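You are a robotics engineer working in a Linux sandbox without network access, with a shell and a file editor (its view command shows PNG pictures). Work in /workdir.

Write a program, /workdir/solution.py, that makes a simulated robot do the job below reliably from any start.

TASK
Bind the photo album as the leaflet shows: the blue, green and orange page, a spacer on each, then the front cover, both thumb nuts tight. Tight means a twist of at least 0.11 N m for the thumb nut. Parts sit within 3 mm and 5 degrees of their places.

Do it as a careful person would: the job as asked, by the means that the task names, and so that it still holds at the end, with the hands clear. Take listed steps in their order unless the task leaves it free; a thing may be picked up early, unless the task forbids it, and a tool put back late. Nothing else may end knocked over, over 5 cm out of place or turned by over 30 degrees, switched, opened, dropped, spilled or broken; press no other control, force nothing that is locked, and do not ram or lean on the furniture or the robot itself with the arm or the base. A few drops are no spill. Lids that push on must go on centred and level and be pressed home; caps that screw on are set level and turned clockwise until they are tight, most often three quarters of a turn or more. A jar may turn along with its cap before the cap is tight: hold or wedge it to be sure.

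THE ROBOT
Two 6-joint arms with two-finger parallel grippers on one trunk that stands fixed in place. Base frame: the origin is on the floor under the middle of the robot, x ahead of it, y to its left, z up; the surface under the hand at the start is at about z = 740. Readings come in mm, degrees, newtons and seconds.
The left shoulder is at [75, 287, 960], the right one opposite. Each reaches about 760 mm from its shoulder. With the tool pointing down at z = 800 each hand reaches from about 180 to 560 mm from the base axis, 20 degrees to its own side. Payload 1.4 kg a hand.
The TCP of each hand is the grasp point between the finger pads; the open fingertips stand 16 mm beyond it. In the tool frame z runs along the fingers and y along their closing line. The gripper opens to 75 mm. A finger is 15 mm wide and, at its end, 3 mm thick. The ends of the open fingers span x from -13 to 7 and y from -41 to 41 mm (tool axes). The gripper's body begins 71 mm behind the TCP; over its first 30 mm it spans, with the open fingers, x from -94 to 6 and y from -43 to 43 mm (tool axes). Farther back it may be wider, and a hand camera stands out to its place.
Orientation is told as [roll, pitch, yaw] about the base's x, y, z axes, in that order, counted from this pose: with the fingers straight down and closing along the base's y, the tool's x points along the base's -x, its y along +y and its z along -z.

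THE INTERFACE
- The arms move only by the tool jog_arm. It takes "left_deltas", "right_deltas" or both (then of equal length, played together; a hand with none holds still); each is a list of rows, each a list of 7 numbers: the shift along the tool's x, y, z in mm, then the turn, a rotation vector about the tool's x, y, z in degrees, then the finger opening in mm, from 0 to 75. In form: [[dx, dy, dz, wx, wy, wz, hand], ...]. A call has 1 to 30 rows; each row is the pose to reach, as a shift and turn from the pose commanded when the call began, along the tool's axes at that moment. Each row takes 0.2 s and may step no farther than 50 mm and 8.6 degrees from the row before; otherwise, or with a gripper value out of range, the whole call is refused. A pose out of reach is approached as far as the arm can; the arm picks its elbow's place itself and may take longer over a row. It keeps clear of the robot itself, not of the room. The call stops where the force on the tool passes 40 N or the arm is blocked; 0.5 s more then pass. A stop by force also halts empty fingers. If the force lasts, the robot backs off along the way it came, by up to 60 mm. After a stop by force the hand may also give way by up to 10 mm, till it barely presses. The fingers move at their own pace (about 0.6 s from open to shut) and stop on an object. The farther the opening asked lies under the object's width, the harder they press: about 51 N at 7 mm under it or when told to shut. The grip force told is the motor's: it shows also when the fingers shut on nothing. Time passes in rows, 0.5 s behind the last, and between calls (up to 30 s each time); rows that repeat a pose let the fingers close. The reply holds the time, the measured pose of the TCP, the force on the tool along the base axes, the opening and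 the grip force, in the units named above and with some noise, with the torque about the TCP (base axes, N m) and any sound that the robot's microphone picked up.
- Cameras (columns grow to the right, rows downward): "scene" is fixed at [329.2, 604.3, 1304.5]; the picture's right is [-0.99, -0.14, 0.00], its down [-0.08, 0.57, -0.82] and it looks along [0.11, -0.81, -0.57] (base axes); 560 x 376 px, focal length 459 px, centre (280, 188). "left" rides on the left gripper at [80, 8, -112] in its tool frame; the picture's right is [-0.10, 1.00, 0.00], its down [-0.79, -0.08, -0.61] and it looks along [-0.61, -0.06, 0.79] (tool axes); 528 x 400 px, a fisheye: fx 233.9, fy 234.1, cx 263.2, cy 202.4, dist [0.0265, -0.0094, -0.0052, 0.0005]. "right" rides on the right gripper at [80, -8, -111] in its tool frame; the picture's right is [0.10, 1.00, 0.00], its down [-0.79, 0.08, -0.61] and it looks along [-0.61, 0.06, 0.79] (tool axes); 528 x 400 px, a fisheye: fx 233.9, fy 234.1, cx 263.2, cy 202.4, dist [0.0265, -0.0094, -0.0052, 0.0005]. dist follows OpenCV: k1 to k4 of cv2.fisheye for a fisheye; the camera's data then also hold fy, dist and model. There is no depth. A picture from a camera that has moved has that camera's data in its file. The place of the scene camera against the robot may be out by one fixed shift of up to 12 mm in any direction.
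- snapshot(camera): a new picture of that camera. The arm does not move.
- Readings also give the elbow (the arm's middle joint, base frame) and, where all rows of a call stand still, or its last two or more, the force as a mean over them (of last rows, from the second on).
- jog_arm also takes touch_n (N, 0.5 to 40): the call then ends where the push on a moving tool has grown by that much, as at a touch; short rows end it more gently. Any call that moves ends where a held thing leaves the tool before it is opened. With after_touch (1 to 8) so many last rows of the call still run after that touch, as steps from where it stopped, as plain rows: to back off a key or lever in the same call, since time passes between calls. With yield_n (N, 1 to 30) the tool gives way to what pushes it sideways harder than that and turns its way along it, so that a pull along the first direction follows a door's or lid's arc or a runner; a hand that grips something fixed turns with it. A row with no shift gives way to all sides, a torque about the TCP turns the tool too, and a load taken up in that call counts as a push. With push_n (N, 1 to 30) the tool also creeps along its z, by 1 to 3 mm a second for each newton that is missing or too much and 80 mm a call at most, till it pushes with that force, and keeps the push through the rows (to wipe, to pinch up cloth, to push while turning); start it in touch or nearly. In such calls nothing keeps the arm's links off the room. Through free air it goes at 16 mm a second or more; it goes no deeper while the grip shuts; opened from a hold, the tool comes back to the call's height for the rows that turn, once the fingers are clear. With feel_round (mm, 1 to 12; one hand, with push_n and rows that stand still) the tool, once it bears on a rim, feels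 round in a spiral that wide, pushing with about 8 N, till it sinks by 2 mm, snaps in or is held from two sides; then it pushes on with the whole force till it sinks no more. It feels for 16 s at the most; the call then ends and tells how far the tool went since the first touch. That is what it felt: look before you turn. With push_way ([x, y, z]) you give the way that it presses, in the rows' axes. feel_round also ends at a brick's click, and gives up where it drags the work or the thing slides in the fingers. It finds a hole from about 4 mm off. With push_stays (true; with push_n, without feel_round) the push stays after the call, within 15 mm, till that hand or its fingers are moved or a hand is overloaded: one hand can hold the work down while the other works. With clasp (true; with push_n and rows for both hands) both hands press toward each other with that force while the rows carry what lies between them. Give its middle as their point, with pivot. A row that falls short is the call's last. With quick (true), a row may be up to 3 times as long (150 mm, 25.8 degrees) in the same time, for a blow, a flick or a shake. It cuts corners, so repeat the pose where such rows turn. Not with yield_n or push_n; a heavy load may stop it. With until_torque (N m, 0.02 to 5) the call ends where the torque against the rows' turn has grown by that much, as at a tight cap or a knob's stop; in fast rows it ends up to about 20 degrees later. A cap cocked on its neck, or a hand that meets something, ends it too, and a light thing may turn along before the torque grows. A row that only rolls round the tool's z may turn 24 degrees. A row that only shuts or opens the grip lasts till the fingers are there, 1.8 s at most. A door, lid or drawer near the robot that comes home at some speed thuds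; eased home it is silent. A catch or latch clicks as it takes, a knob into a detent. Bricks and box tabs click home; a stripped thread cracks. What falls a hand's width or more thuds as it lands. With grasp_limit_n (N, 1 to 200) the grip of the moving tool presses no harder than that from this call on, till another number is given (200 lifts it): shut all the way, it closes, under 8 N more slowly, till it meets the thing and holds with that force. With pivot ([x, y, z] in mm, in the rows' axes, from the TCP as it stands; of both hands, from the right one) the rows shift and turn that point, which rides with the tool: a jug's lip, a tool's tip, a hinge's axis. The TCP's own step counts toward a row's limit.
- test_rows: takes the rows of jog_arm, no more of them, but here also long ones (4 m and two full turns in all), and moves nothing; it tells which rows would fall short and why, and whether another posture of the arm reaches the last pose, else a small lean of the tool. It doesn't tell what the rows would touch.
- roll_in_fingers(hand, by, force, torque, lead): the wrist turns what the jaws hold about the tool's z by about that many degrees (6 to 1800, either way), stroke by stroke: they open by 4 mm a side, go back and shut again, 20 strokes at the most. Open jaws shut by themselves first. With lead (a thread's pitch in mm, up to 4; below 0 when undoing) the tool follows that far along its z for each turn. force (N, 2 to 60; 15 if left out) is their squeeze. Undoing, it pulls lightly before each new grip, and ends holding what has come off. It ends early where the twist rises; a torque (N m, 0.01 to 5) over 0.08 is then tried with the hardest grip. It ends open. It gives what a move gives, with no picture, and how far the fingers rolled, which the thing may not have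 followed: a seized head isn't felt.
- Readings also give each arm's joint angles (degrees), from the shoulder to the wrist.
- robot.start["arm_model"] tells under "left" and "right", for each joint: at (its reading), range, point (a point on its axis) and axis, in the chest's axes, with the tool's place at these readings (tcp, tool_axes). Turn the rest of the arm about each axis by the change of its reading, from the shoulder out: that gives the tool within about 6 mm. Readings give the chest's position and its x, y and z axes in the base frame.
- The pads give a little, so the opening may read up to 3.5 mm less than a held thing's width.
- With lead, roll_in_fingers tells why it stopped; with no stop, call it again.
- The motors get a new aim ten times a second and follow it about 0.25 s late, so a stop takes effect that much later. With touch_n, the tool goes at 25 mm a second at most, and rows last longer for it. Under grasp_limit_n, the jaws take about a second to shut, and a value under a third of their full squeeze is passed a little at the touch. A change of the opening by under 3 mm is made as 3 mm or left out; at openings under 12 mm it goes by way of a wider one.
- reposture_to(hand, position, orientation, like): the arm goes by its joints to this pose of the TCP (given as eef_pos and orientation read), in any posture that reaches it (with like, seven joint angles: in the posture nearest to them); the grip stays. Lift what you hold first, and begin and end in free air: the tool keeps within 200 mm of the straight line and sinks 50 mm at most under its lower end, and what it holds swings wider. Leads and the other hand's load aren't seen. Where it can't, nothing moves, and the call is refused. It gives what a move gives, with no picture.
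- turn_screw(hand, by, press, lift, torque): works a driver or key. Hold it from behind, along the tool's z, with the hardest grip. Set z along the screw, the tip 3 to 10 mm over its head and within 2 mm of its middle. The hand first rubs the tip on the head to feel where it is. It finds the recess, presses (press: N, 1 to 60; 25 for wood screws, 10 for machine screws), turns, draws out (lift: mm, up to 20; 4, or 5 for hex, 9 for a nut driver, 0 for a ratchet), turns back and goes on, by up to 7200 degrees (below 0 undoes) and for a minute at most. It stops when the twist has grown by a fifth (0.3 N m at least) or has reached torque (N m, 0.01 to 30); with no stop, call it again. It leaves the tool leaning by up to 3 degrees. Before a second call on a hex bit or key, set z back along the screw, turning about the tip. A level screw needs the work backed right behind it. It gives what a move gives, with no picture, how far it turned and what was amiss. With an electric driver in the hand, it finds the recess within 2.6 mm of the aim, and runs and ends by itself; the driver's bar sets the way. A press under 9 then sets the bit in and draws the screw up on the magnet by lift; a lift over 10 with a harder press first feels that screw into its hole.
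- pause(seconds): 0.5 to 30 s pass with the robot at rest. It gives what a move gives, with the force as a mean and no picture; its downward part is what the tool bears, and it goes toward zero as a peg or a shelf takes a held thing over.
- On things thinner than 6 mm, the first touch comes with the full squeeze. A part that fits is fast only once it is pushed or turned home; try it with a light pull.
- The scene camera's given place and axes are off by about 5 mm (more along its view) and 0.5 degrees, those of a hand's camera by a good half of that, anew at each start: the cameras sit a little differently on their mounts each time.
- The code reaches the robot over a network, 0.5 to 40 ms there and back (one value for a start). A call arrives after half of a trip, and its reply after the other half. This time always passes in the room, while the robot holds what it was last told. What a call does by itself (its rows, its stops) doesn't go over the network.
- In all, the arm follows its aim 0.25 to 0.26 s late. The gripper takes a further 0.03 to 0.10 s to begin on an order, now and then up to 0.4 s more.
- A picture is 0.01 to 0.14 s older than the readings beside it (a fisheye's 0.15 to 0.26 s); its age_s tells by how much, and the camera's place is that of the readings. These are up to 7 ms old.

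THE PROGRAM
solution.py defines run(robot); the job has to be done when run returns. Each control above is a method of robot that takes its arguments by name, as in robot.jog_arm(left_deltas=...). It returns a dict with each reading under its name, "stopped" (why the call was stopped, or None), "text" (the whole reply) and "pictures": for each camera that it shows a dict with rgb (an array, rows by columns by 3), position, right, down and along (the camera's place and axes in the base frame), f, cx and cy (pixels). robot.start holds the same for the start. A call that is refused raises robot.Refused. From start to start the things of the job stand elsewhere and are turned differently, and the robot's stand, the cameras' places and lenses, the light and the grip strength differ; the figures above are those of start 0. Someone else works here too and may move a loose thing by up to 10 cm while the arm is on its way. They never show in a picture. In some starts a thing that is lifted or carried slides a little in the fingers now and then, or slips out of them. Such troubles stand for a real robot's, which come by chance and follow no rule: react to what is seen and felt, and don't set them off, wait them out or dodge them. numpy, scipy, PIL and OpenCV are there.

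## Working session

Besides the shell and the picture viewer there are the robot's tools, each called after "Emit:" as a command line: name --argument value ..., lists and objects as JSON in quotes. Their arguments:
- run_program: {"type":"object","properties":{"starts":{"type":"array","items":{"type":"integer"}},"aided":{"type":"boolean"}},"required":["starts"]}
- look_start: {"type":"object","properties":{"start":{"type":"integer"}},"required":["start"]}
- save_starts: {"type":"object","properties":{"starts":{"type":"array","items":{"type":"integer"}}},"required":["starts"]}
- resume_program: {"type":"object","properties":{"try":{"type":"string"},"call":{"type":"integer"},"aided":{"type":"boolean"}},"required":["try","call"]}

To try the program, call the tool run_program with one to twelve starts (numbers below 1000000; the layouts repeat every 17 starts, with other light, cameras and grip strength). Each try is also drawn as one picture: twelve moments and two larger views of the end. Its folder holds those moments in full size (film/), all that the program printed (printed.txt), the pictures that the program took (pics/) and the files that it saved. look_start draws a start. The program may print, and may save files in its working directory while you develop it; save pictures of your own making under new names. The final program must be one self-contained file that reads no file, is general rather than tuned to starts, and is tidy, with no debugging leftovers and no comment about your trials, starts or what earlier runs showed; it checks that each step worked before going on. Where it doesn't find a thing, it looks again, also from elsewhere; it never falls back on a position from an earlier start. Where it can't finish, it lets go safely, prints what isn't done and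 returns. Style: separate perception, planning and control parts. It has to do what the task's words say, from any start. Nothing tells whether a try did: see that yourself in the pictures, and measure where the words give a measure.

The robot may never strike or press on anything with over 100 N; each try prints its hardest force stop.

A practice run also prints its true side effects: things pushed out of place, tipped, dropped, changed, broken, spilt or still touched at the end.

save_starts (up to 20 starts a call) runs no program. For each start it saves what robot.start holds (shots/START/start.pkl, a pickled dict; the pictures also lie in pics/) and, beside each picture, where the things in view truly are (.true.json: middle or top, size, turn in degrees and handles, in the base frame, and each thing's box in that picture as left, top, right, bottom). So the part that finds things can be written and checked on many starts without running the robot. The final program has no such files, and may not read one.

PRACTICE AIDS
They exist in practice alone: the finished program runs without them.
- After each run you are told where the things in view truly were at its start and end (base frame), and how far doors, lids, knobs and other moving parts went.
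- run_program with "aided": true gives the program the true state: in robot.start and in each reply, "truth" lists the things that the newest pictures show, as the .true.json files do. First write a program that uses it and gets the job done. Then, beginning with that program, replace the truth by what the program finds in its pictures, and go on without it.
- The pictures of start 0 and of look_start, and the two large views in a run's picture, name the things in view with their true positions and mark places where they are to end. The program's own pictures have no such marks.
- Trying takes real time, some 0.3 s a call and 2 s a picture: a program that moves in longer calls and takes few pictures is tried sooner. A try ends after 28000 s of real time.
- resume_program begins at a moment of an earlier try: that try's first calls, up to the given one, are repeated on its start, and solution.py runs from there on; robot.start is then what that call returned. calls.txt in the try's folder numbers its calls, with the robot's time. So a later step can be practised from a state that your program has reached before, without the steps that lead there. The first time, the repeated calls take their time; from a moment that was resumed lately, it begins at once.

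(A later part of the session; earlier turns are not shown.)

```bash
cd /workdir; sed -n 1,86p runs/029_start420/detail.txt | grep -v candidate | cut -c1-260; echo ....; sed -n '215,330p' runs/029_start420/detail.txt | grep -v candidate | cut -c1-220
```

```text
[0 0s] ===== find the kit
[0 0s] checkpoint
[0 0s] ===== calibrate the left hand
[3 7s]   look l cam [ 1.1 -0.2 -2.2  0.4  0.3 -0. ] room 1428 0.64 | spacer2 [-1.5 -0.3 -0.  -0.   0.   0.1] [97.    0.6   0.82  0.93]  | green [-0.3 -0.1 -0.  -0.   0.  -0.3] [38.    0.7   0.96  0.92] UNSEEN | front [-0.   0.4 -0.   0.  -0.  -0.2] [14.    0.3
[10 14s] calibration 0.64 [ 3.45 -4.64  2.33  0.15  0.42 -0.16]
[11 14s]   look l cam [ 3.4  7.4  1.3 -0.1 -0.6 -0.3] room 1205 0.66
[11 14s] checkpoint
[11 14s] ===== calibrate the right hand
[14 23s]   look r cam [-2.   3.  -7.4 -0.9 -0.5  0.1] room 1398 0.66 | green [-0.2 -0.2 -0.  -0.  -0.   0.2] [25.    0.72  0.96  0.9 ] UNSEEN | front [-0.   0.6 -0.   0.  -0.  -0.4] [19.    0.54  0.83  0.76] UNSEEN
[21 29s] calibration 0.64 [-2.75  2.37  4.65 -0.2   0.01 -0.15]
[22 29s]   look r cam [-4.1 -1.9  2.1 -0.4 -0.2 -0.1] room 1126 0.65
[22 29s] checkpoint
[22 29s] ===== put on blue
[22 29s] carry right 13.45 direct [396.1   -4.75 753.  ] 0.56 lean 28.0 heading 15.43 15.56
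[23 66s]     settled [ 0.02 -0.09  0.5  -0.29 -0.16 -0.19] sag [ 0.01 -0.04  0.2  -0.12 -0.06 -0.07] [ 0.4 -0.1  0.4]
[24 66s]   look r cam [-3.7  0.3 -1.3  0.1 -0.3 -0.1] room 749 0.48 | blue [ 0.3  0.  -0.  -0.1 -0.2 -0.1] [270.     0.62   0.94   0.84] 
[24 66s] grasp miss [-4.82  0.02 -2.24  0.05 -0.13  0.27]
[25 70s]     settled [ 0.1  -0.36  0.96 -0.83  0.04  0.2 ] sag [ 0.09 -0.33  0.96 -0.78 -0.03  0.08] [0.2 0.8 0.1]
[26 70s]   look r cam [ 0.1  0.5  0.3 -0.  -0.  -0.1] room 752 0.48 | blue [ 0.  -0.1 -0.1 -0.2 -0.1 -0.1] [276.     0.62   0.95   0.84] 
[26 70s] grasp miss [-0.61  1.12 -0.5   0.13 -0.21 -0.07]
[27 74s]     settled [ 0.01 -0.19 -0.11  0.27  0.05  0.01] sag [ 0.1  -0.4   0.92 -0.67 -0.01  0.09] [ 0.3 -0.2  0.1]
[28 74s]   look r cam [ 0.6 -1.   0.   0.2  0.1  0.4] room 672 0.51 | blue [-0.1  0.6 -0.  -0.1 -0.1  0.4] [252.     0.69   0.95   0.83] 
[28 74s] grasp miss [ 0.37 -0.66  1.99  0.15  0.09 -0.02]
[29 79s]     settled [-0.06 -0.1   0.07 -0.05 -0.04 -0.14] sag [ 0.07 -0.44  0.95 -0.69 -0.02  0.03] [-0.4 -0.8  0.9]
[30 79s]   look r cam [-0.2 -0.1 -0.1  0.1  0.   0.1] room 673 0.5 | blue [-0.   0.2 -0.  -0.  -0.1  0.1] [250.     0.68   0.95   0.83] 
[30 79s] grasp miss [ 0.07 -0.36  0.5   0.08 -0.06  0.1 ]
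[31 80s] closed 24.3
[32 80s]   look r cam [-0.1  0.   0.2 -0.   0.  -0.1] room 676 0.51 | blue [ 0.2 -0.3 -0.  -0.  -0.1 -0.2] [250.     0.69   0.95   0.83] 
[34 90s]     settled [-0.13  0.73 -0.66  0.75 -0.13  0.19] sag [-0.03  0.14  0.42 -0.09 -0.13  0.18] [-0.4  0.5  0. ]
[35 90s]   look r cam [ 1.  -0.6  2.  -0.1  0.4  0.1] room 1127 0.58 | back [ 1.   0.7  0.  -0.   0.   0.1] [133.     0.76   0.67   0.88]  | blue [-0.1 -0.1  0.1  0.  -0.2  0.1] [251.     0.62   0.93   0.83] 
[35 90s] slide 0.0
[36 94s]     settled [ 0.12 -0.04 -0.11 -0.05  0.02 -0.11] sag [ 0.02  0.13  0.38 -0.11 -0.12  0.13] [ 0.9 -0.1 -0.6]
[37 94s]   look r cam [-0.2 -0.3 -0.8 -0.  -0.1 -0. ] room 980 0.58 | blue [-0.1 -0.1  0.1 -0.  -0.2  0.1] [250.     0.64   0.94   0.84] 
[37 94s] holes [0.08 0.87 3.2  0.08 1.07 3.5 ] slid [ 0.08 -0.01 -0.16  0.04 -0.14 -0.09]
[38 98s]     settled [ 0.16 -0.29  0.4  -0.33  0.11 -0.01] sag [ 0.08  0.01  0.54 -0.24 -0.08  0.13] [-0.8 -0.2  0.2]
[39 98s]   look r cam [ 0.   0.1 -0.  -0.1  0.1  0. ] room 970 0.58 | blue [-0.1  0.   0.1 -0.  -0.3  0.1] [251.     0.65   0.94   0.86] 
[39 98s] holes [-1.13  0.48  3.33 -1.14  0.71  3.64] slid [ 0.04  0.05 -0.18  0.02 -0.25 -0.16]
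[40 103s]     settled [-0.18  0.21 -0.2   0.26 -0.24 -0.15] sag [ 0.01  0.09  0.46 -0.14 -0.17  0.07] [-0.5 -0.9 -0.8]
[41 103s]   look r cam [ 0.4 -0.1  0.2  0.   0.  -0.1] room 996 0.56 | blue [-0.1 -0.   0.1 -0.  -0.3  0.1] [254.     0.64   0.94   0.86] 
[41 103s] holes [ 0.6  -1.08  2.33  0.6  -1.08  1.93] slid [ 0.03  0.02 -0.15  0.03 -0.24 -0.17]
[42 107s]     settled [ 0.04 -0.11 -0.01  0.06 -0.02 -0.22] sag [ 0.02  0.05  0.45 -0.12 -0.18 -0.02] [ 0.1  0.7 -0.7]
[43 107s]   look r cam [-0.8  0.9  0.1  0.1 -0.  -0.4] room 967 0.57 | blue [-0.1  0.   0.1 -0.  -0.3  0.1] [251.     0.63   0.94   0.86] 
[43 107s] holes [-0.36  0.5   4.02 -0.35  0.3   4.15] slid [-0.01  0.02 -0.14  0.03 -0.28 -0.16]
[45 110s]   look r cam [ 0.2 -0.3 -0.2 -0.1 -0.1  0.4] room 946 0.58 | blue [-0.2 -0.   0.1  0.  -0.2  0.2] [251.     0.63   0.93   0.84] 
[45 110s] in [-0.05  0.87 -1.05 -0.06  1.09 -0.69]
[47 116s]   look r cam [ 0.   0.3  0.3  0.2  0.1 -0.2] room 964 0.57 | blue [-0.1  0.1  0.1  0.  -0.3  0.3] [251.     0.63   0.94   0.86] 
[47 116s] in after wiggle [ 1.34  0.62 -1.91  1.34  0.41 -1.82]
[49 119s]   look r cam [ 0.2 -1.2 -0.  -0.1 -0.   0.2] room 958 0.56 | blue [-0.  -0.   0.1  0.  -0.3  0.2] [238.     0.64   0.94   0.86] 
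[49 119s] down 34.18 [ 1.67  0.46 39.46  1.67  0.6  39.86] [-1.3 -0.9  0.6]
[51 125s]   look r cam [-0.1  0.1 -0.5  0.2 -0.3 -0.1] room 971 0.53 | blue [ 0.   0.1  0.1  0.2 -0.4  0.3] [242.     0.64   0.94   0.87] 
[51 125s] CAUGHT 1 [ 1.59  1.33 38.38  1.58  1.47 39.11]
[52 127s] down 27.11 [-0.32  0.14 27.52 -0.32  0.35 27.62] [ 0.   0.5 -0.4]
[53 129s] down 15.62 [-0.07 -0.07 15.78 -0.07  0.1  15.68] [ 0.1 -0.2  0.2]
[54 131s] down 3.78 [0.06 0.27 3.8  0.06 0.44 3.7 ] [-0.8 -0.1  0.4]
[56 132s]   look r cam [ 0.3 -0.5  0.1 -0.2  0.1  0.2] room 847 0.53 | blue [ 0.   0.1  0.2  0.1 -0.5  0.6] [205.     0.71   0.94   0.84] 
[56 132s] down -1.5 [ 0.27 -0.48 -0.41  0.26  0.06 -0.35] [-0.7 -1.   0.5]
[59 137s]   look r cam [ 0.6  0.6 -0.2  0.   0.2 -0. ] room 1452 0.6 | blue [ 0.3 -0.1 -0.  -0.3  0.2  0.7] [262.     0.69   0.94   0.85]  | back [0. 0. 0. 0. 0. 0.] [136.     0.72   0.36   0.84] 
[59 137s] placed [-0.48 -0.51 -0.28 -0.5   0.3  -0.49]
[59 137s] checkpoint
[59 137s] ===== put on spacer1
[59 137s] carry right 2.12 direct [396.32  59.95 756.  ] 0.73 lean 14.0 heading 0.35 0.73
[60 142s]     settled [-0.03 -0.12 -0.26  0.09  0.17  0.02] sag [ 0.01  0.    0.35 -0.08 -0.11 -0.01] [0.  0.  0.1]
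[61 142s]   look r cam [-0.5  1.1  1.7  0.3 -0.2 -0.1] room 1401 0.64 | spacer1 [ 0.9 -0.  -0.1 -0.   0.1  0.2] [100.     0.8    0.94   0.94] 
[61 142s] grasp miss [ 0.73  1.32  3.81  0.27 -0.5  -0.43]
[62 146s]     settled [ 0.11 -0.13  0.01 -0.28  0.39  0.26] sag [ 0.05 -0.05  0.35 -0.19  0.04  0.1 ] [ 0.9  0.5 -1.1]
[63 146s]   look r cam [0.1 0.  0.7 0.  0.1 0. ] room 1144 0.62 | spacer1 [ 0.2  0.1 -0.1 -0.   0.  -0. ] [100.     0.76   0.94   0.94] 
[63 146s] grasp miss [ 1.35  0.46  1.43 -0.12 -0.44 -0.2 ]
[64 148s] closed 17.1
[65 148s]   look r cam [-0.2 -0.1 -0.2  0.1 -0.1  0. ] room 1127 0.61 | spacer1 [ 0.   0.5 -0.1 -0.   0.   0.1] [55.    0.73  0.94  0.94] 
[67 157s]     settled [-0.    0.07 -0.03  0.08 -0.19  0.22] sag [ 0.05 -0.02  0.34 -0.16 -0.04  0.18] [0.3 0.1 0.6]
[68 157s]   look r cam [ 0.4  0.2 -3.1 -0.6  0.  -0. ] room 1406 0.6 | back [ 0.2 -0.1  0.   0.   0.   0.2] [107.     0.74   0.53   0.84]  | spacer1 [ 0.5 -0.  -0.2 -0.1  0.4 -0. ] [61.    0.75  0.94  0.96] 
[68 157s] slide 0.0
[69 161s]     settled [-0.01  0.02 -0.08 -0.02  0.1   0.03] sag [ 0.05 -0.01  0.31 -0.17  0.    0.2 ] [-0.1 -0.4  0.1]
[70 161s]   look r cam [ 0.1 -0.2 -0.3 -0.  -0.  -0. ] room 1193 0.6 | spacer1 [ 0.3  0.  -0.2 -0.1  0.4  0. ] [61.    0.76  0.94  0.94] 
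[70 161s] holes [ 0.55 -0.27  2.88  0.55 -0.35  2.99] slid [-0.25  0.03  0.24  0.11  0.39 -0.06]
[72 164s]   look r cam [ 0.3 -0.1 -0.3 -0.  -0.  -0.1] room 1159 0.59 | spacer1 [ 0.2  0.  -0.3 -0.2  0.5  0. ] [61.    0.76  0.94  0.96] 
[72 164s] in [ 0.09 -0.85 -5.5   0.09 -0.94 -5.72]
[73 167s] down 27.5 [ 0.7  -0.49 28.3   0.7  -0.67 28.18] [0.5 1.3 0.5]
[74 169s] down 16.3 [-0.03 -0.36 16.42 -0.03 -0.42 16.3 ] [-0.2  0.6  0.3]
[75 171s] down 4.42 [-0.14 -0.47  4.94 -0.14 -0.54  4.82] [0.3 0.4 0.5]
[77 172s]   look r cam [ 0.  -0.5  0.2  0.  -0.   0. ] room 980 0.53 | spacer1 [-0.   0.1  0.1 -0.   0.4  0. ] [42.    0.72  0.95  0.89] 
[77 172s] down -1.5 [-0.18 -0.72 -0.27 -0.18 -0.77 -0.21] [-0.1 -0.5 -1.1]
[80 176s]   look r cam [-0.   1.  -1.3 -0.  -0.  -0. ] room 1426 0.61 | spacer1 [-0.1 -0.5 -0.8  0.4 -0.  -0.2] [92.    0.75  0.94  0.94]  | back [-0.  -0.4 -0.   0.  -0.  -0.2] [102.     0.52   0.85   0.85] 
[80 176s] placed [-0.27 -0.13 -0.81 -0.27 -0.12 -0.8 ]
[80 176s] checkpoint
[80 176s] ===== put on green
....
[167 396s] ===== put on green
[167 396s] carry left 14.35 direct [397.27  -4.5  765.  ] 0.7 lean 14.0 heading 0.78 0.7
[168 411s]     settled [ 0.01  0.47  0.54 -0.56 -0.09  0.12] sag [ 0.08 -0.36  0.43 -0.19  0.12  0.19] [-0.9  0.   0.7]
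[169 411s]   look l cam [-0.4  0.  -0.5 -0.  -0.   0.2] room 724 0.62 | green [0.3 0.1 0.1 0.  0.  0. ] [278.     0.62   0.94   0.93] 
[169 411s] grasp miss [-2.25  0.25 -6.92 -0.04  0.42  0.3 ]
[170 416s]     settled [-0.01  0.03  0.5  -0.5   0.07 -0.1 ] sag [ 0.07 -0.35  0.63 -0.39  0.15  0.15] [0.1 0.1 0.4]
[171 416s]   look l cam [ 0.   0.4 -0.2 -0.  -0.  -0.1] room 727 0.62 | green [ 0.  -0.   0.1 -0.   0.  -0. ] [282.     0.64   0.94   0.92] 
[171 416s] grasp miss [-0.21  0.67 -2.57  0.08 -0.02 -0.14]
[172 420s]     settled [-0.01 -0.1  -0.26  0.14 -0.01 -0.17] sag [ 0.07 -0.39  0.53 -0.33  0.15  0.09] [-0.3  0.6  1.8]
[173 420s]   look l cam [-0.2 -0.1  0.  -0.   0.   0.1] room 670 0.62 | green [-0.3  0.   0.1  0.  -0.   0.1] [260.     0.62   0.95   0.93] 
[173 420s] grasp miss [ 1.12 -0.08  2.1  -0.06 -0.21 -0.15]
[174 424s]     settled [-0.02  0.01 -0.43  0.58 -0.17  0.24] sag [ 0.06 -0.39  0.36 -0.1   0.08  0.18] [ 0.8 -0.3  3.5]
[175 424s]   look l cam [ 0.4 -0.3  0.4  0.   0.1 -0. ] room 672 0.61 | green [0.1 0.2 0.1 0.  0.  0.1] [260.     0.61   0.95   0.93] 
[175 424s] grasp miss [-0.19 -0.75  1.97 -0.14  0.32  0.13]
[176 429s]     settled [ 0.02 -0.13 -0.07 -0.01 -0.16  0.08] sag [ 0.06 -0.44  0.33 -0.1   0.01  0.21] [-2.9  0.9  2.5]
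[177 429s]   look l cam [-0.1  0.8  0.4 -0.1 -0.1 -0. ] room 673 0.62 | green [-0.1 -0.1  0.1  0.   0.  -0.1] [262.     0.62   0.95   0.93] 
[177 429s] grasp miss [ 0.87 -0.09  2.09 -0.28 -0.29  0.1 ]
[178 433s]     settled [-0.04 -0.47  0.36 -0.13 -0.22  0.11] sag [ 0.05 -0.63  0.47 -0.15 -0.07  0.26] [-0.4  0.2  2.2]
[179 433s]   look l cam [-0.1 -0.7 -0.5  0.1 -0.  -0. ] room 672 0.61 | green [ 0.1 -0.1  0.1  0.1 -0.  -0. ] [261.     0.62   0.95   0.93] 
[179 433s] grasp miss [-0.01 -1.01  2.09 -0.21 -0.19  0.08]
[179 433s] PRINT Trying to put on green: the fingers do not get round green
[182 438s] ===== put on green
[182 438s] carry left 16.24 direct [397.27  -4.5  765.  ] 0.7 lean 21.0 heading 0.8 0.7
[183 453s]     settled [-0.13  1.08 -0.62  0.35 -0.13 -0.27] sag [-0.05  0.24 -0.03  0.13 -0.18  0.04] [-4.2 -0.5  0.2]
[184 453s]   look l cam [ 1.3 -0.6  2.2  0.2 -0.9 -0.1] room 701 0.62 | green [ 0.  -0.   0.1  0.   0.  -0. ] [287.     0.61   0.94   0.92] 
[184 453s] grasp miss [ 1.36  0.72 -2.76  0.38 -0.05 -0.26]
[185 457s]     settled [ 0.14 -0.74  0.2  -0.18  0.21  0.19] sag [ 0.06 -0.36  0.13 -0.02 -0.01  0.19] [-0.5  0.2  4.4]
[186 457s]   look l cam [-0.8  0.4 -2.  -0.2  0.9  0. ] room 682 0.49 | green [-7.9 -0.2 -0.   0.1  0.  -0.3] [273.     0.31   0.93   0.77] UNSEEN
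[186 457s]   look l cam [-0.8  0.5 -1.9 -0.2  1.   0.1] room 691 0.48 | green [-8.1 -0.1 -0.1  0.1  0.1 -0.2] [274.     0.31   0.93   0.76] UNSEEN
[186 457s] PRINT Trying to put on green: green is not where it should be
[189 463s] ===== put on green
[191 466s]   look l cam [ 1.1 -0.5  1.2 -0.2 -0.3  0.2] room 1300 0.63
[191 466s] found green [543.4  202.7  755.98] 0.63 0.02 moved [ 0.43  0.2  -0.02 -0.   -0.02 -0.14]
[191 466s] carry left 17.63 direct [397.27  -4.5  765.  ] 0.7 lean 14.0 heading 0.63 0.7
[192 492s]     settled [ 0.09  0.37  0.37 -0.4   0.15 -0.31] sag [ 0.09 -0.21  0.28 -0.18  0.05  0.07] [-0.6 -0.2 -0.1]
[193 492s]   look l cam [-1.8  0.7 -1.8  0.1  0.2 -0.1] room 740 0.62 | green [-0.2 -0.2  0.1 -0.   0.   0.1] [281.     0.63   0.94   0.93] 
[193 492s] grasp miss [-3.19  1.08 -7.1   0.39  0.54 -0.57]
[194 497s]     settled [-0.02  0.15  0.1  -0.1   0.02 -0.05] sag [ 0.09 -0.15  0.32 -0.22  0.06  0.05] [ 0.5 -0.8  0. ]
[195 497s]   look l cam [ 0.   0.3 -0.2 -0.  -0.  -0. ] room 728 0.62 | green [ 0.   0.   0.1  0.   0.  -0. ] [284.     0.63   0.94   0.92] 
[195 497s] grasp miss [-0.36  0.48 -1.9   0.03  0.11 -0.01]
[196 501s]     settled [ 0.02 -0.17 -0.08  0.2   0.15 -0.  ] sag [ 0.1  -0.22  0.29 -0.14  0.12  0.04] [0.  0.2 1.8]
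[197 501s]   look l cam [ 0.2 -0.4  0.3  0.   0.1  0.1] room 671 0.6 | green [-0.1  0.1  0.   0.  -0.   0.1] [262.     0.61   0.95   0.93] 
[197 501s] grasp miss [ 0.36 -0.02  2.    0.14 -0.01  0.01]
[198 505s]     settled [-0.03 -0.18 -0.1   0.23 -0.16 -0.05] sag [ 0.09 -0.29  0.24 -0.05  0.05  0.02] [-1.5 -0.2  2.8]
[199 505s]   look l cam [ 0.2 -0.1  0.6  0.   0.2 -0.1] room 671 0.61 | green [-0.1 -0.1  0.1  0.  -0.  -0. ] [262.     0.61   0.95   0.93] 
[199 505s] grasp miss [ 0.05 -0.46  2.11 -0.15  0.22 -0.15]
[200 509s]     settled [-0.02 -0.05 -0.34  0.18 -0.12 -0.04] sag [ 0.08 -0.31  0.11  0.02  0.01  0.01] [-0.7 -1.   1.9]
[201 509s]   look l cam [-0.6  0.3 -0.3  0.  -0.3 -0. ] room 674 0.61 | green [-0.1  0.   0.1 -0.   0.  -0. ] [262.     0.62   0.95   0.93] 
[201 509s] grasp miss [ 0.96 -0.13  2.11 -0.14 -0.44 -0.04]
[202 514s]     settled [-0.03 -0.43  0.38 -0.13 -0.18  0.25] sag [ 0.06 -0.49  0.26 -0.03 -0.06  0.11] [-0.9 -1.4  2.4]
[203 514s]   look l cam [ 0.1 -0.1 -0.  -0.  -0.   0.1] room 669 0.62 | green [ 0.1  0.   0.1  0.   0.  -0. ] [260.     0.61   0.95   0.93] 
[203 514s] grasp miss [ 0.02 -0.34  2.16 -0.28 -0.18  0.32]
[203 514s] PRINT Trying to put on green: the fingers do not get round green
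[206 519s] ===== put on green
[206 519s] carry left 19.66 direct [397.27  -4.5  765.  ] 0.7 lean 21.0 heading 0.79 0.7
[207 533s]     settled [-0.03  0.19  0.58 -0.62  0.06  0.03] sag [ 0.04 -0.33  0.72 -0.53 -0.01  0.13] [ 0.2 -0.7  0.2]
[208 533s]   look l cam [ 0.6 -0.3  0.1  0.1 -0.  -0.1] room 710 0.62 | green [-0.  -0.1  0.1  0.   0.  -0.1] [285.     0.62   0.94   0.93] 
[208 533s] grasp miss [-0.35  0.27 -3.96  0.18  0.12  0.04]
[209 538s]     settled [-0.01  0.08 -0.58  0.51 -0.05 -0.13] sag [ 0.04 -0.3   0.49 -0.32 -0.03  0.08] [ 0.1 -0.9  3. ]
[210 538s]   look l cam [-0.   0.4  0.2 -0.   0.   0. ] room 656 0.62 | green [-0.1  0.   0.   0.   0.1  0.1] [266.     0.63   0.95   0.93] 
[210 538s] grasp miss [ 0.93  0.24  1.9  -0.04  0.07 -0.16]
[211 542s]     settled [ 0.1  -0.08 -0.31  0.17  0.11  0.05] sag [ 0.08 -0.33  0.37 -0.25  0.01  0.1 ] [ 0.1 -0.5  2.2]
[212 542s]   look l cam [-0.2  0.  -0.1 -0.   0.  -0.1] room 663 0.62 | green [ 0.  -0.1  0.   0.   0.1 -0.1] [268.     0.61   0.95   0.93] 
[212 542s] grasp miss [ 0.82 -1.02  1.95 -0.01 -0.2  -0.04]
[213 546s]     settled [ 0.03 -0.22 -0.07  0.4   0.02  0.19] sag [ 0.09 -0.42  0.34 -0.09  0.02  0.17] [ 0.2 -0.6  2.9]
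[214 546s]   look l cam [ 0.1 -0.1 -0.1  0.1 -0.   0. ] room 665 0.61 | green [-0.   0.1  0.   0.   0.1  0. ] [263.     0.6    0.95   0.93] 
[214 546s] grasp miss [-0.35 -0.24  1.88  0.03  0.07  0.15]
[215 550s]     settled [ 0.08 -0.14 -0.22  0.34  0.1  -0.18] sag [ 0.12 -0.47  0.25  0.04  0.06  0.1 ] [-1.9  0.6  1.9]
[216 550s]   look l cam [-0.1 -0.   0.   0.   0.1  0.1] room 661 0.62 | green [-0.  0.  0.  0.  0.  0.] [263.     0.6    0.95   0.93] 
[216 550s] grasp miss [ 0.02 -0.22  1.95  0.2   0.02 -0.16]
[216 550s] PRINT Trying to put on green: the fingers do not get round green
[220 559s] PRINT Not done: put on green, put on spacer2, put on orange, put on spacer3, put on front, put on nut1, tighten nut1, put on nut2, tighten nut2, try nut1 once more
[220 559s] end
```

```bash
cd /workdir; cat dev/p3_world.py
```

```text
# ======================================================================
# Perception: finding the things and keeping track of them
# ======================================================================

def spread_of(level, height=0.01, tilt=0.01, yaw=0.01):
    return np.array([level, level, height, tilt, tilt, yaw])


CAMERA_NEAR, CAMERA_FAR = spread_of(3, 3, 1, 1), spread_of(15, 15, 4, 4)
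LYING, LEANING, TUMBLED = spread_of(4, 0.5, 0.4, 4), spread_of(4, 3, 3, 4), spread_of(10, 12, 10, 8)
STACKED, THREADED = spread_of(0.8, 0.2, 0.2, 0.8), spread_of(0.7, 3, 1.5, 1)
GRIPPED, BETWEEN_BLOCKS = spread_of(1, 1, 2, 2), spread_of(0.8, yaw=0.6)

# For each kind, the least that a picture must offer: edge samples in view, their support for a part
# that is being followed, and their support and the likeness of the colours for a part that is sought.
Proof = namedtuple('Proof', 'count followed sought pattern')
PROOFS = {
    'back': Proof(30, 0.4, 0.55, 0.7), 'front': Proof(70, 0.38, 0.45, 0.75),
    'blue': Proof(70, 0.4, 0.48, 0.73), 'green': Proof(70, 0.4, 0.48, 0.73), 'orange': Proof(70, 0.4, 0.48, 0.73),
    'spacer': Proof(25, 0.35, 0.46, 0.68), 'nut': Proof(10, 0.25, 0.45, 0.55),
}


def spread_for(name, spread):
    """A nut shows too little for its tilt or turn to be told, and its height only where a post holds it."""
    if kind_of(name) != 'nut':
        return spread
    return spread_of(0.3, 3) if spread is THREADED else spread_of(spread[0])


def confirmed(fit, name, sought=False):
    """Whether the picture bears out a part where the fit has put it."""
    proof = PROOFS[kind_of(name)]
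    (count, support), (hue, pattern) = fit.support(name), fit.resemblance(name)
    if count < proof.count or (hue < 0.4 and name != 'back'):
        return False
    return support >= proof.sought and pattern >= proof.pattern if sought else support >= proof.followed


class Relief:
    """How high the known things stand, anywhere on the table."""

    def __init__(self, poses):
        self.board = poses['board']
        self.plan = Plan(self.board[:3, 3], (300, 460), 2.0)
        self.drawing = Drawing(self.plan, np.eye(4), poses)

    def under(self, points):
        return self.drawing.height_at(self.plan.project(points))

    def rest(self, kind, pose):
        """The pose in which a part would come to lie if it were lowered from about this pose."""
        flat, points = flat_pose(*pose[:2, 3], 0, yaw_of(pose)), footprint(kind, -1.5)
        heights = self.under(apply(flat, points))
        if kind == 'nut':
            return shifted(flat, z=heights[np.linalg.norm(points, axis=1) < 5].max())
        solid = np.linalg.norm(points[:, None] - HOLES.get(kind, POSTS), axis=2).min(1) > 5
        slope_x, slope_y, z = linprog((0, 0, 1), -(points[solid] + (0, 0, 1)), -heights[solid],
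                                      bounds=[(-1, 1), (-1, 1), (0, None)]).x
        return flat @ pose_of(turn(np.degrees(np.arctan([slope_y, -slope_x, 0]))), (0, 0, z))


def find_board(picture, camera, layout):
    """The pose of the board, on which things lie as in `layout`, if the camera is where it is thought to be."""
    plan = Plan((430, 0, MAT_Z + 4), (330, 620), 5)
    for _, x, y, yaw in plan.candidates(picture, camera, layout, np.arange(-32, 33, 4), (300, 360), TABLE):
        board = flat_pose(x, y, MAT_Z, yaw)
        poses = {name: board @ pose for name, pose in layout.items()}
        fit = Fit(picture, camera, poses, {'camera': CAMERA_FAR}, Fit.WIDE)
        count, support = fit.support(*layout)
        if count > 400 and support > 0.45:
            return camera @ inverse(fit.camera) @ board
    return None


class Search:
    """Seeks one part in a picture, in what the other things leave unexplained."""
    Match = namedtuple('Match', 'score pose')
    ZONE = (-30, 0, 430, 770)  # middle and size, in the board's frame
    RANGE = 400.0
    LEAST_GAIN = 0.05  # by which a drawing with the part has to be more like the picture than one without it

    def __init__(self, picture, camera, others, name):
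        self.picture, self.camera, self.others, self.name, self.kind = picture, camera, others, name, kind_of(name)
        self.relief, self.without_part = Relief(others), Drawing(picture, camera, others)
        zone = np.zeros_like(picture.hidden)
        border = np.insert(along_outline(rectangle(*self.ZONE), 20, 0)[0], 2, 0, 1)
        cv2.fillPoly(zone, [np.int32(picture.project(apply(inverse(camera) @ others['board'], border)))], 1)
        self.bare = copy(picture)
        if self.kind == 'nut':
            self.bare.rgb = without_glare(picture.rgb, distance_to(self.without_part.rgb.min(2) > 140) > 1)
        strange = strangeness(self.bare, self.without_part) * zone
        for twin in others:
            if kind_of(twin) == self.kind:
                strange[distance_to(self.without_part.area_of(twin)) < 2] = 0
        self.bare.rgb = np.float32(MAT + (self.bare.rgb - MAT) * strange[..., None] ** 2)

    def planes(self):
        """(frame, half size) of the planes that the part may lie in: level, or aslant over the album."""
        middle, size = self.others['board'] @ flat_pose(*self.ZONE[:2], 0), np.divide(self.ZONE[2:], 2)
        yield shifted(middle, z=KIT[self.name][2]), size
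        yield shifted(middle, z=38), size
        if self.kind != 'nut':
            for slant, pivot in (((22, 0, 0), (0, 64, 52)), ((-22, 0, 0), (0, 64, 52)),
                                 ((0, 20, 0), (0, 0, 45)), ((0, -20, 0), (0, 0, 45))):
                yield self.others.get('back', middle) @ pose_of(turn(slant), pivot), (190, 190)

    def guesses(self):
        """Poses at which what is strange in the picture looks much like the part."""
        step, period, radius = {'nut': (1.5, 10, 16), 'spacer': (2.0, 180, 62)}.get(self.kind, (3.0, 360, 100))
        part, yaws, found = {self.name: np.eye(4)}, np.arange(0, period, 10), []
        for frame, size in self.planes():
            plan = Plan((0, 0, THICKNESS[self.kind]), size, step)
            candidates = plan.candidates(self.bare, inverse(frame) @ self.camera, part, yaws, (radius, radius), MAT)
            found += [(score, frame @ flat_pose(x, y, 0, yaw)) for score, x, y, yaw in candidates]
        return [pose for _, pose in sorted(found, key=lambda guess: -guess[0])[:10]]

    def lowered(self, pose):
        """The pose moved along the line of sight to where the part lies on what is under it."""
        top = (0, 0, THICKNESS[self.kind])
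        sight = apply(pose, top) - self.camera[:3, 3]
        for _ in range(3):
            pose = shifted(pose, *sight * (self.relief.rest(self.kind, pose)[2, 3] - pose[2, 3]) / sight[2])
        return self.relief.rest(self.kind, pose)

    def fitted(self, guess, spread, sought=True):
        """The pose that fits best near a guess, and its score, which is zero unless the picture bears it out."""
        name = self.name
        fit = Fit(self.picture, self.camera, {**self.others, name: guess}, {name: spread_for(name, spread)},
                  Fit.COARSE[1:], [name])
        pose, pattern = fit.poses[name], fit.resemblance(name)[1]
        gain = pattern - fit.resemblance(name, self.without_part)[1]
        note_candidate(name, fit, spread, fit.support(name)[1] + pattern, gain)  # dev
        near = np.linalg.norm((pose - self.camera)[:3, 3]) < self.RANGE
        underside = apply(pose, footprint(self.kind))
        sunk = np.mean(self.relief.under(underside) > underside[:, 2] + 8) > 0.25
        valid = near and not sunk and confirmed(fit, name, sought) and (gain > self.LEAST_GAIN or not sought)
        return self.Match(valid * (fit.support(name)[1] + pattern), pose)

    def on_posts(self, goal, expected):
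        """The part's pose if it is threaded on the posts at any height above `goal`, or None."""
        heights = np.arange(0, POST_TOP - ALBUM[self.name][2] + 2, 4.5)
        matches = [self.fitted(shifted(goal, z=z), THREADED, sought=not expected) for z in heights]
        return self.best(match for match in matches
                         if np.abs(hole_misses(self.kind, match.pose, goal)[:, :2]).max() < 2)

    def anywhere(self, last):
        """The part's pose, or None; one in which it lies on what is under it goes before others."""
        matches = []
        for guess in (last, *self.guesses()):
            rough = max((self.fitted(start, TUMBLED) for start in (self.lowered(guess), guess)),
                        key=lambda match: match.score)
            lying = self.lowered(rough.pose)
            score, pose = self.fitted(lying, LYING if tilt_of(lying) < 0.01 else LEANING)
            matches += [self.Match(score * 1.1, pose)] + [rough] * (self.kind != 'nut')
        return self.best(matches)

    def best(self, matches):
        score, pose = max(matches, key=lambda match: match.score, default=(0, None))
        return pose if score > 0 else None


class Scene:
    """Where the things are. The `unsure` ones have to be sought before a hand goes for them."""

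    def __init__(self):
        self.poses = {name: flat_pose(*place) for name, place in KIT.items()}
        self.unsure, self.stacked = set(KIT) - {'board'}, []
        self.held = self.in_hand = self.as_gripped = None

    def layout(self):
        return {name: inverse(self.poses['board']) @ pose for name, pose in self.poses.items()}

    def place_board(self, pose):
        board = flat_pose(pose[0, 3], pose[1, 3], MAT_Z, yaw_of(pose))
        self.poses = {name: board @ on_board for name, on_board in self.layout().items()}

    def without(self, name):
        return {other: pose for other, pose in self.poses.items() if other != name}

    def goal(self, name):
        back = self.poses['back']
        return flat_pose(back[0, 3], back[1, 3], MAT_Z, yaw_of(back)) @ flat_pose(*ALBUM[name])

    def on_posts(self, name):
        """Whether a part is threaded on. A nut goes on only a little way, and cannot stand on a tip by itself."""
        if name not in ALBUM:
            return False
        misses = hole_misses(kind_of(name), self.poses[name], self.goal(name))
        depth = POST_TOP - ALBUM[name][2] - misses[:, 2].max()
        least = 1.8 if kind_of(name) != 'nut' else 0.8 if name == self.held else -3.0
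        return np.linalg.norm(misses[:, :2], axis=1).max() < 2.8 and depth > least

    def height(self, name):
        """How far a part's holes are above their places."""
        return hole_misses(kind_of(name), self.poses[name], self.goal(name))[:, 2].max()

    def in_place(self, name):
        return self.on_posts(name) and (kind_of(name) == 'nut' or -3.0 < self.height(name) < 1.8)

    def spread_at_rest(self, name):
        """How far a part that is not held may be from its noted pose."""
        return THREADED if self.on_posts(name) else LYING if tilt_of(self.poses[name]) < 0.01 else LEANING

    def put(self, name, pose):
        """Notes a part's pose; one that lies nearly flat on what is under it is taken to do so exactly."""
        self.poses[name] = pose
        if name != self.held:
            underside = apply(pose, footprint(kind_of(name), -3))
            level = Relief(self.without(name)).under(underside).max()
            if np.abs(underside[:, 2] - level).max() < 2.4:
                self.poses[name] = flat_pose(pose[0, 3], pose[1, 3], level, yaw_of(pose))

    def hold(self, name, arm, lower=0.0):
        """Notes a part as held where it is, or that much lower. The fingers centre a nut better than pictures tell."""
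        pose = inverse(arm.pose) @ shifted(self.poses[name], z=-lower)
        self.held = name
        self.in_hand = self.as_gripped = shifted(pose, y=-pose[1, 3]) if kind_of(name) == 'nut' else pose
        self.follow(arm)

    def watched(self):
        """The held part, if it is large enough for each picture to tell how it sits in the fingers."""
        return [self.held] if self.held and kind_of(self.held) != 'nut' else []

    def note_grip(self, arm):
        self.in_hand = inverse(arm.pose) @ self.poses[self.held]
        slip = difference(self.in_hand, self.as_gripped)
        if np.linalg.norm(slip[:3]) > 1.8 or np.linalg.norm(slip[3:]) > 2.5:
            say('SLID', slip)  # dev
            self.as_gripped = self.in_hand

    def slide_of_nut(self, picture, camera):
        """Roughly how far the held nut has slid down. Its rims look alike, so several depths are tried."""
        search, noted = Search(picture, camera, self.without(self.held), self.held), self.poses[self.held]
        pose = search.best(search.fitted(shifted(noted, z=-depth), THREADED, sought=False) for depth in (0, 4, 8))
        return 0.0 if pose is None else noted[2, 3] - pose[2, 3]

    def follow(self, arm):
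        """Carries the held part along with the arm's readings."""
        if self.held:
            self.poses[self.held] = arm.pose @ self.in_hand

    def seek(self, picture, camera, name):
        """Looks for a part on the posts, then where it was last seen and everywhere else; tells if it is found."""
        search = Search(picture, camera, self.without(name), name)
        pose = search.on_posts(self.goal(name), self.on_posts(name)) if name in ALBUM else None
        if pose is None:
            pose = search.anywhere(self.poses[name])
        if pose is not None:
            say('found', name, pose[:3, 3], yaw_of(pose), tilt_of(pose), 'moved', difference(pose, self.poses[name]))  # dev
            self.put(name, pose)
            self.unsure.remove(name)
        return pose is not None

    def compare(self, picture, arm, spreads, needed, sought):
        """Fits the arm's camera and the parts in `spreads` to a picture, more widely if the room or a `needed`
        part does not match at once. Gives the room's support, the fit, and the parts that it does not bear out."""
        room = [name for name in self.poses
                if name != self.held and (name in (*spreads, 'board', 'back') or name not in self.unsure)]
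        poses = {name: self.poses[name] for name in room}
        if self.held:
            poses[self.held] = arm.pose @ self.as_gripped
        first, results = Fit.MEDIUM if arm.bias.knows(arm.joints) else Fit.COARSE, []
        for levels, camera_spread, slack in ((first, CAMERA_NEAR, 1), (Fit.WIDE, CAMERA_FAR, 4)):
            free = {'camera': camera_spread, **dict.fromkeys(self.stacked, STACKED)}
            free.update({name: spread_for(name, spread) * (slack if name in needed and spread is not THREADED else 1)
                         for name, spread in spreads.items()})
            fit = Fit(picture, arm.camera, poses, free, levels, held=self.held)
            count, support = fit.support(*room)
            unseen = {name for name in spreads if not confirmed(fit, name, sought)}
            report_look(self, arm, fit, spreads, needed, unseen, count, support)  # dev
            results.append((support if count > 150 else 0.0, fit, unseen))
            if results[-1][0] > 0.46 and not unseen.intersection(needed):
                break
        return max(results, key=lambda result: result[0] - 0.1 * len(result[2].intersection(needed)))

    def update(self, picture, arm, spreads, needed=(), sought=False):
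        """Keeps what a picture bears out of the arm's pose, the held part and the parts in `spreads`;
        gives the names of the parts that it does not bear out."""
        self.poses.update({name: self.goal(name) for name in self.stacked})
        spreads = {**spreads, **dict.fromkeys(self.watched(), GRIPPED)}
        support, fit, unseen = self.compare(picture, arm, spreads, needed, sought)
        if support < 0.38:
            board = find_board(picture, arm.camera, self.layout())
            if board is not None and np.linalg.norm((board - self.poses['board'])[:3, 3]) < 50:
                arm.bias.learn(arm.joints, self.poses['board'] @ inverse(board) @ arm.camera, arm.gripper.mount)
                support, fit, unseen = self.compare(picture, arm, spreads, needed, sought)
        if support < 0.38:
            self.unsure.add('board')
            raise Trouble('the board is not where it was')
        arm.bias.learn(arm.joints, fit.camera, arm.gripper.mount)
        for name in spreads.keys() - unseen:
            self.put(name, fit.poses[name])
        if self.watched() and self.held not in unseen:
            self.note_grip(arm)
        self.follow(arm)
        return unseen
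```

```bash
cd /workdir; grep -n "class Gripper" -A110 dev/p3_vision.py dev/p4_kin.py dev/p2_model.py | cut -d- -f2- | cut -c1-200 | sed 's/^[0-9]*-//' | head -150; cat dev/see.py; cat dev/load.py
```

```text
dev/p3_vision.py:346:class Gripper:
    """The gripper as its own camera sees it: what it hides, and where the camera sits on it."""
    # Outline of one finger (tool frame, y counted from the pad): the pad's far edge, then the back.
    PAD_EDGE = np.array([(4.6, 0.15, 15.4), (-3.9, 0.15, 15.5), (-9.9, 0.3, 10.1), (-18.9, 0.6, 1.0),
                         (-34.0, 1.2, -19.0), (-44.3, 1.6, -32.0)])
    BACK_EDGE = np.array([(6.8, 2.6, 15.5), (6.9, 4.5, 5.0), (7.0, 7.5, -12.0), (7.05, 15.4, -31.0),
                          (7.1, 22.4, -48.0)])
    ROOT = np.array([(7.1, 26, -58), (7.1, 26, -66), (-60, 26, -75), (-90, 0, -75)])

    def __init__(self, mount):
        self.told_mount = self.mount = mount

    def mask(self, picture, opening, margin=3):
        to_camera = inverse(self.mount)
        hidden = np.zeros_like(picture.hidden)
        finger = np.vstack([self.PAD_EDGE[::-1], self.BACK_EDGE, self.ROOT]) + (0, opening / 2, 0)
        body = np.array([(7, y, -59) for y in np.linspace(-64, 64, 9)] + [(7, 64, -200), (7, -64, -200)])
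        for outline in (finger, finger * (1, -1, 1), body):
            cv2.fillPoly(hidden, [np.round(picture.project(apply(to_camera, outline))).astype(np.int32)], 1)
        picture.hidden |= cv2.dilate(hidden, cv2.getStructuringElement(cv2.MORPH_ELLIPSE, (2 * margin + 1,) * 2))

    def outline(self, opening):
        points, tangents = [], []
        for line, sense in ((self.PAD_EDGE, 1), (self.BACK_EDGE, -1)):
            for side in (1, -1):
                corners = (line + (0, opening / 2, 0)) * (1, side, 1)
                for a, b in zip(corners, corners[1:]):
                    count = int(np.linalg.norm(b - a) / 2.5)
                    points.append(a + np.outer((np.arange(count) + 0.5) / count, b - a))
                    tangents.append(np.tile((b - a) * sense * side, (count, 1)))
        return np.vstack(points), np.vstack(tangents)

    def calibrate(self, views):
        """Fits the camera's mount to the dark fingers in (picture, opening) views; gives the share that fits."""
        prior = np.array([3, 3, 3, 0.25, 0.25, 0.25]) ** -2.0
        for reach in (12, 8, 5, 3, 2, 2):
            found = [self.rim(picture, opening, reach) for picture, opening in views]
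            for _ in range(3):
                def misses(mount):
                    return np.concatenate([((picture.project(apply(inverse(mount), points)) - pixels) * normals).sum(1)
                                           for picture, points, pixels, normals, _ in found])
                miss = misses(self.mount)
                jacobian = np.stack([(misses(nudged(self.mount, 0.01 * e)) - miss) / 0.01 for e in np.eye(6)], 1)
                weight = np.concatenate([f[4] for f in found]) / (1 + (3 * miss / reach) ** 2) ** 2 * 2
                step = np.linalg.solve(jacobian.T @ (jacobian * weight[:, None]) + np.diag(prior),
                                       -jacobian.T @ (weight * miss) - prior * difference(self.mount, self.told_mount))
                self.mount = nudged(self.mount, step)
        return np.mean((np.abs(miss) < 0.7) & (weight > 0))

    def rim(self, picture, opening, reach):
        points, tangents = self.outline(opening)
        to_camera = inverse(self.mount)
        pixels = picture.project(apply(to_camera, points))
        along = picture.project(apply(to_camera, points + 0.01 * tangents)) - pixels
        normals = along[:, ::-1] * (-1, 1) / np.linalg.norm(along, axis=1, keepdims=True)
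        offsets = np.arange(-reach - 1, reach + 1.01, 0.25)
        profile = sample(cv2.GaussianBlur(picture.rgb.max(2), (0, 0), 0.7),
                         pixels[:, None] + offsets[None, :, None] * normals[:, None])
        rise = (profile[:, 8:] - profile[:, :-8]) * (profile[:, :-8] < 110)
        best = rise.argmax(1)
        height = rise[np.arange(len(best)), best]
        weight = ((height > 20) & (best > 0) & (best < rise.shape[1] - 1)) * np.minimum(1, height / 60) ** 2
        return picture, points, pixels + offsets[4:-4][best][:, None] * normals, normals, weight


# see.py RUN cols scale call call ...   (pictures by my call numbers)
import sys,glob,pickle,json,cv2,numpy as np
sys.path.insert(0,'/workdir/dev')
from mont import montage
def pics(run):
    run=glob.glob(f'/workdir/runs/{run}*')[0] if not run.startswith('/') else run
    L=pickle.load(open(run+'/log.pkl','rb'))
    files=[f for f in sorted(glob.glob(run+'/pics/*.png'),key=lambda f:int(f.split('/')[-1].split('_')[0]))]
    calls=[e['call'] for e in L if e['tag']=='snapshot']
    return L,dict(zip(calls,files[len(files)-len(calls):]))
def data(f):
    d=json.load(open(f[:-4]+'.json')); d['rgb']=cv2.imread(f)[...,::-1]; return d
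if __name__=='__main__':
    L,P=pics(sys.argv[1]); ims=[]
    for c in sys.argv[4:]:
        im=cv2.imread(P[int(c)])[20:330,50:480].copy(); cv2.putText(im,c,(5,15),0,0.5,(0,255,255),1); ims.append(im)
    montage(ims,int(sys.argv[2]),s=float(sys.argv[3]))
import glob,sys,types
sys.path.insert(0,'/workdir/dev')
src=''.join(open(f).read() for f in sorted(glob.glob('/workdir/dev/p[0-9]_*.py')))
open('/workdir/dev/lib.py','w').write(src+'\n\n'+open('/workdir/dev/trace.py').read())
from lib import *
from mont import montage
import pickle,time
np.set_printoptions(precision=2,suppress=True,linewidth=170)
def overlay(fit,s=2):
    im=cv2.resize(fit.picture.rgb[...,::-1].astype(np.uint8),None,fx=s,fy=s,interpolation=cv2.INTER_CUBIC)
    h=cv2.resize(fit.picture.hidden,None,fx=s,fy=s,interpolation=cv2.INTER_NEAREST)
    cs,_=cv2.findContours(h,cv2.RETR_LIST,cv2.CHAIN_APPROX_NONE); cv2.drawContours(im,cs,-1,(255,255,0),1)
    for u,m in zip(fit.edges.pixels,fit.miss):
        c=(0,255,0) if abs(m)<0.5 else (0,255,255) if abs(m)<1 else (0,0,255)
        cv2.circle(im,tuple(np.round(((u+.5)*s-.5)*16).astype(int)),16,c,-1,cv2.LINE_AA,4)
    return im
def crude_mask(pic,op=75):
    d=(75-op)*0.78
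    cv2.fillPoly(pic.hidden,[np.array([(90+d,275),(192+d,160),(214+d,160),(214+d,270),(312-d,275),(312-d,160),(336-d,160),(430-d,275),(440,400),(90,400)]).astype(np.int32)],1)
def ortho(pic,cam,pose,x0,x1,y0,y1,z,res):
    X,Y=np.meshgrid(np.arange(x1,x0,-res),np.arange(y1,y0,-res),indexing='ij')
    u=pic.project(apply(inverse(cam)@pose,np.stack([X,Y,X*0+z],-1))).astype(np.float32)
    return cv2.remap(pic.rgb[...,::-1].astype(np.uint8),u[...,0],u[...,1],cv2.INTER_CUBIC)
def ticks(im,x0,x1,y0,y1,res,every=10):
    im=im.copy()
    for x in np.arange(np.ceil(x0/every)*every,x1,every):
        for y in np.arange(np.ceil(y0/every)*every,y1,every):
            cv2.drawMarker(im,(round((y1-y)/res),round((x1-x)/res)),(255,0,255) if x==0 or y==0 else (255,255,0),cv2.MARKER_CROSS,4)
    return im
```

```bash
cd /workdir; grep -h "calibration" runs/0{22,29}_*/detail.txt | cut -c1-100; ls runs/029_start420/ runs/029_start420/pics | head -40
```

```text
[10 13s] calibration 0.72 [-0.46 -0.18  2.49 -0.02  0.28  0.  ]
[21 28s] calibration 0.76 [ 0.36  1.11 -1.11 -0.11  0.09 -0.  ]
[10 14s] calibration 0.72 [-3.4   2.28  3.98 -0.33  0.12 -0.  ]
[21 30s] calibration 0.65 [ 0.47 -0.12 -1.14  0.06 -0.12 -0.1 ]
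[10 15s] calibration 0.79 [ 0.45 -1.43 -3.37 -0.24 -0.03  0.13]
[21 30s] calibration 0.79 [ 2.75 -0.46 -2.56 -0.19 -0.13 -0.05]
[10 14s] calibration 0.79 [-1.4   0.4  -1.   -0.17 -0.02 -0.19]
[21 29s] calibration 0.73 [-3.17 -0.26  0.19 -0.28  0.09  0.1 ]
[10 14s] calibration 0.78 [ 1.51 -1.95 -0.96 -0.57 -0.03 -0.01]
[21 30s] calibration 0.79 [ 4.32 -1.85  0.93 -0.33  0.05 -0.06]
[10 14s] calibration 0.69 [ 3.2   0.09 -0.49 -0.18  0.42  0.07]
[21 29s] calibration 0.71 [-1.63  3.01 -2.63 -0.13  0.11  0.24]
[10 14s] calibration 0.79 [ 5.47 -0.79 -4.08  0.05  0.03 -0.13]
[21 28s] calibration 0.78 [-0.41  2.2   0.31 -0.08  0.29 -0.2 ]
[10 14s] calibration 0.72 [-2.4  -1.4   2.85  0.23  0.16  0.02]
[21 29s] calibration 0.72 [ 0.86 -0.46  5.66 -0.07  0.31  0.02]
[10 14s] calibration 0.82 [ 1.52  2.72  2.77 -0.12 -0.03 -0.07]
[21 29s] calibration 0.82 [ 5.18 -0.41 -2.15 -0.32  0.18  0.02]
[10 13s] calibration 0.76 [-1.61  3.41  3.82 -0.27  0.08 -0.23]
[21 27s] calibration 0.77 [-0.76  0.23 -0.09  0.06  0.28 -0.04]
[10 14s] calibration 0.79 [ 1.9   4.38  1.42 -0.01  0.13 -0.18]
[21 29s] calibration 0.71 [ 1.3  -1.05 -0.02 -0.12  0.3  -0.08]
[10 14s] calibration 0.74 [-5.43  0.26  4.82 -0.19  0.13 -0.11]
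[21 28s] calibration 0.75 [ 3.67 -3.65 -8.28 -0.02  0.01  0.1 ]
[10 14s] calibration 0.78 [-1.36 -1.    2.14 -0.24 -0.03 -0.04]
[21 29s] calibration 0.72 [ 2.06 -1.63  3.43 -0.18  0.05 -0.02]
[10 14s] calibration 0.74 [-1.88  2.31  1.53 -0.35  0.05 -0.11]
[21 29s] calibration 0.76 [-1.03  1.75 -3.89 -0.19 -0.06 -0.16]
[10 16s] calibration 0.84 [-3.3  -1.34  2.14 -0.04  0.06 -0.08]
[21 32s] calibration 0.77 [ 1.33 -0.42 -1.6  -0.15  0.36 -0.03]
[10 12s] calibration 0.65 [-0.03 -2.32  5.01 -0.16 -0.04  0.15]
[21 27s] calibration 0.74 [ 5.58 -2.56 -7.38 -0.07 -0.09 -0.01]
[10 13s] calibration 0.8 [ 1.1  -0.3  -1.96 -0.08  0.   -0.03]
[21 30s] calibration 0.76 [-0.47  0.3  -0.5  -0.08  0.22  0.01]
[10 13s] calibration 0.83 [-3.32 -1.33  2.88 -0.08  0.28  0.04]
[21 28s] calibration 0.8 [-0.97  0.59  3.44  0.16  0.14 -0.27]
[10 14s] calibration 0.72 [ 0.17 -1.88  1.33 -0.23  0.1  -0.  ]
[21 29s] calibration 0.69 [ 5.81  0.21 -5.83 -0.26  0.09  0.01]
[10 13s] calibration 0.74 [-1.35  1.27 -1.14 -0.19  0.32  0.07]
[21 28s] calibration 0.74 [-2.66 -1.04  6.47  0.1   0.22 -0.1 ]
[10 14s] calibration 0.64 [ 3.45 -4.64  2.33  0.15  0.42 -0.16]
[21 29s] calibration 0.64 [-2.75  2.37  4.65 -0.2   0.01 -0.15]
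[10 15s] calibration 0.78 [-1.96  1.   -1.31 -0.27  0.18 -0.12]
[21 30s] calibration 0.84 [-2.7  -1.51  3.41  0.03 -0.05 -0.06]
[10 15s] calibration 0.77 [-3.32 -3.19 -3.06  0.02  0.05 -0.18]
[21 30s] calibration 0.76 [ 1.59  1.32 -3.73 -0.31  0.21  0.02]
[10 15s] calibration 0.73 [-4.31  2.44 -1.93 -0.04  0.21  0.04]
[21 30s] calibration 0.77 [ 3.23 -1.47 -1.68 -0.11  0.04  0.1 ]
runs/029_start420/:
calls.txt
detail.txt
film
film.png
log.pkl
pics
printed.txt
solution.py
state0.pkl
state11.pkl
state22.pkl
state59.pkl
state80.pkl

runs/029_start420/pics:
000_left.json
000_left.png
000_right.json
000_right.png
000_scene.json
000_scene.png
004_left.json
004_left.png
008_left.json
008_left.png
010_left.json
010_left.png
012_left.json
012_left.png
013_left.json
013_left.png
017_right.json
017_right.png
021_right.json
021_right.png
023_right.json
023_right.png
025_right.json
025_right.png
```

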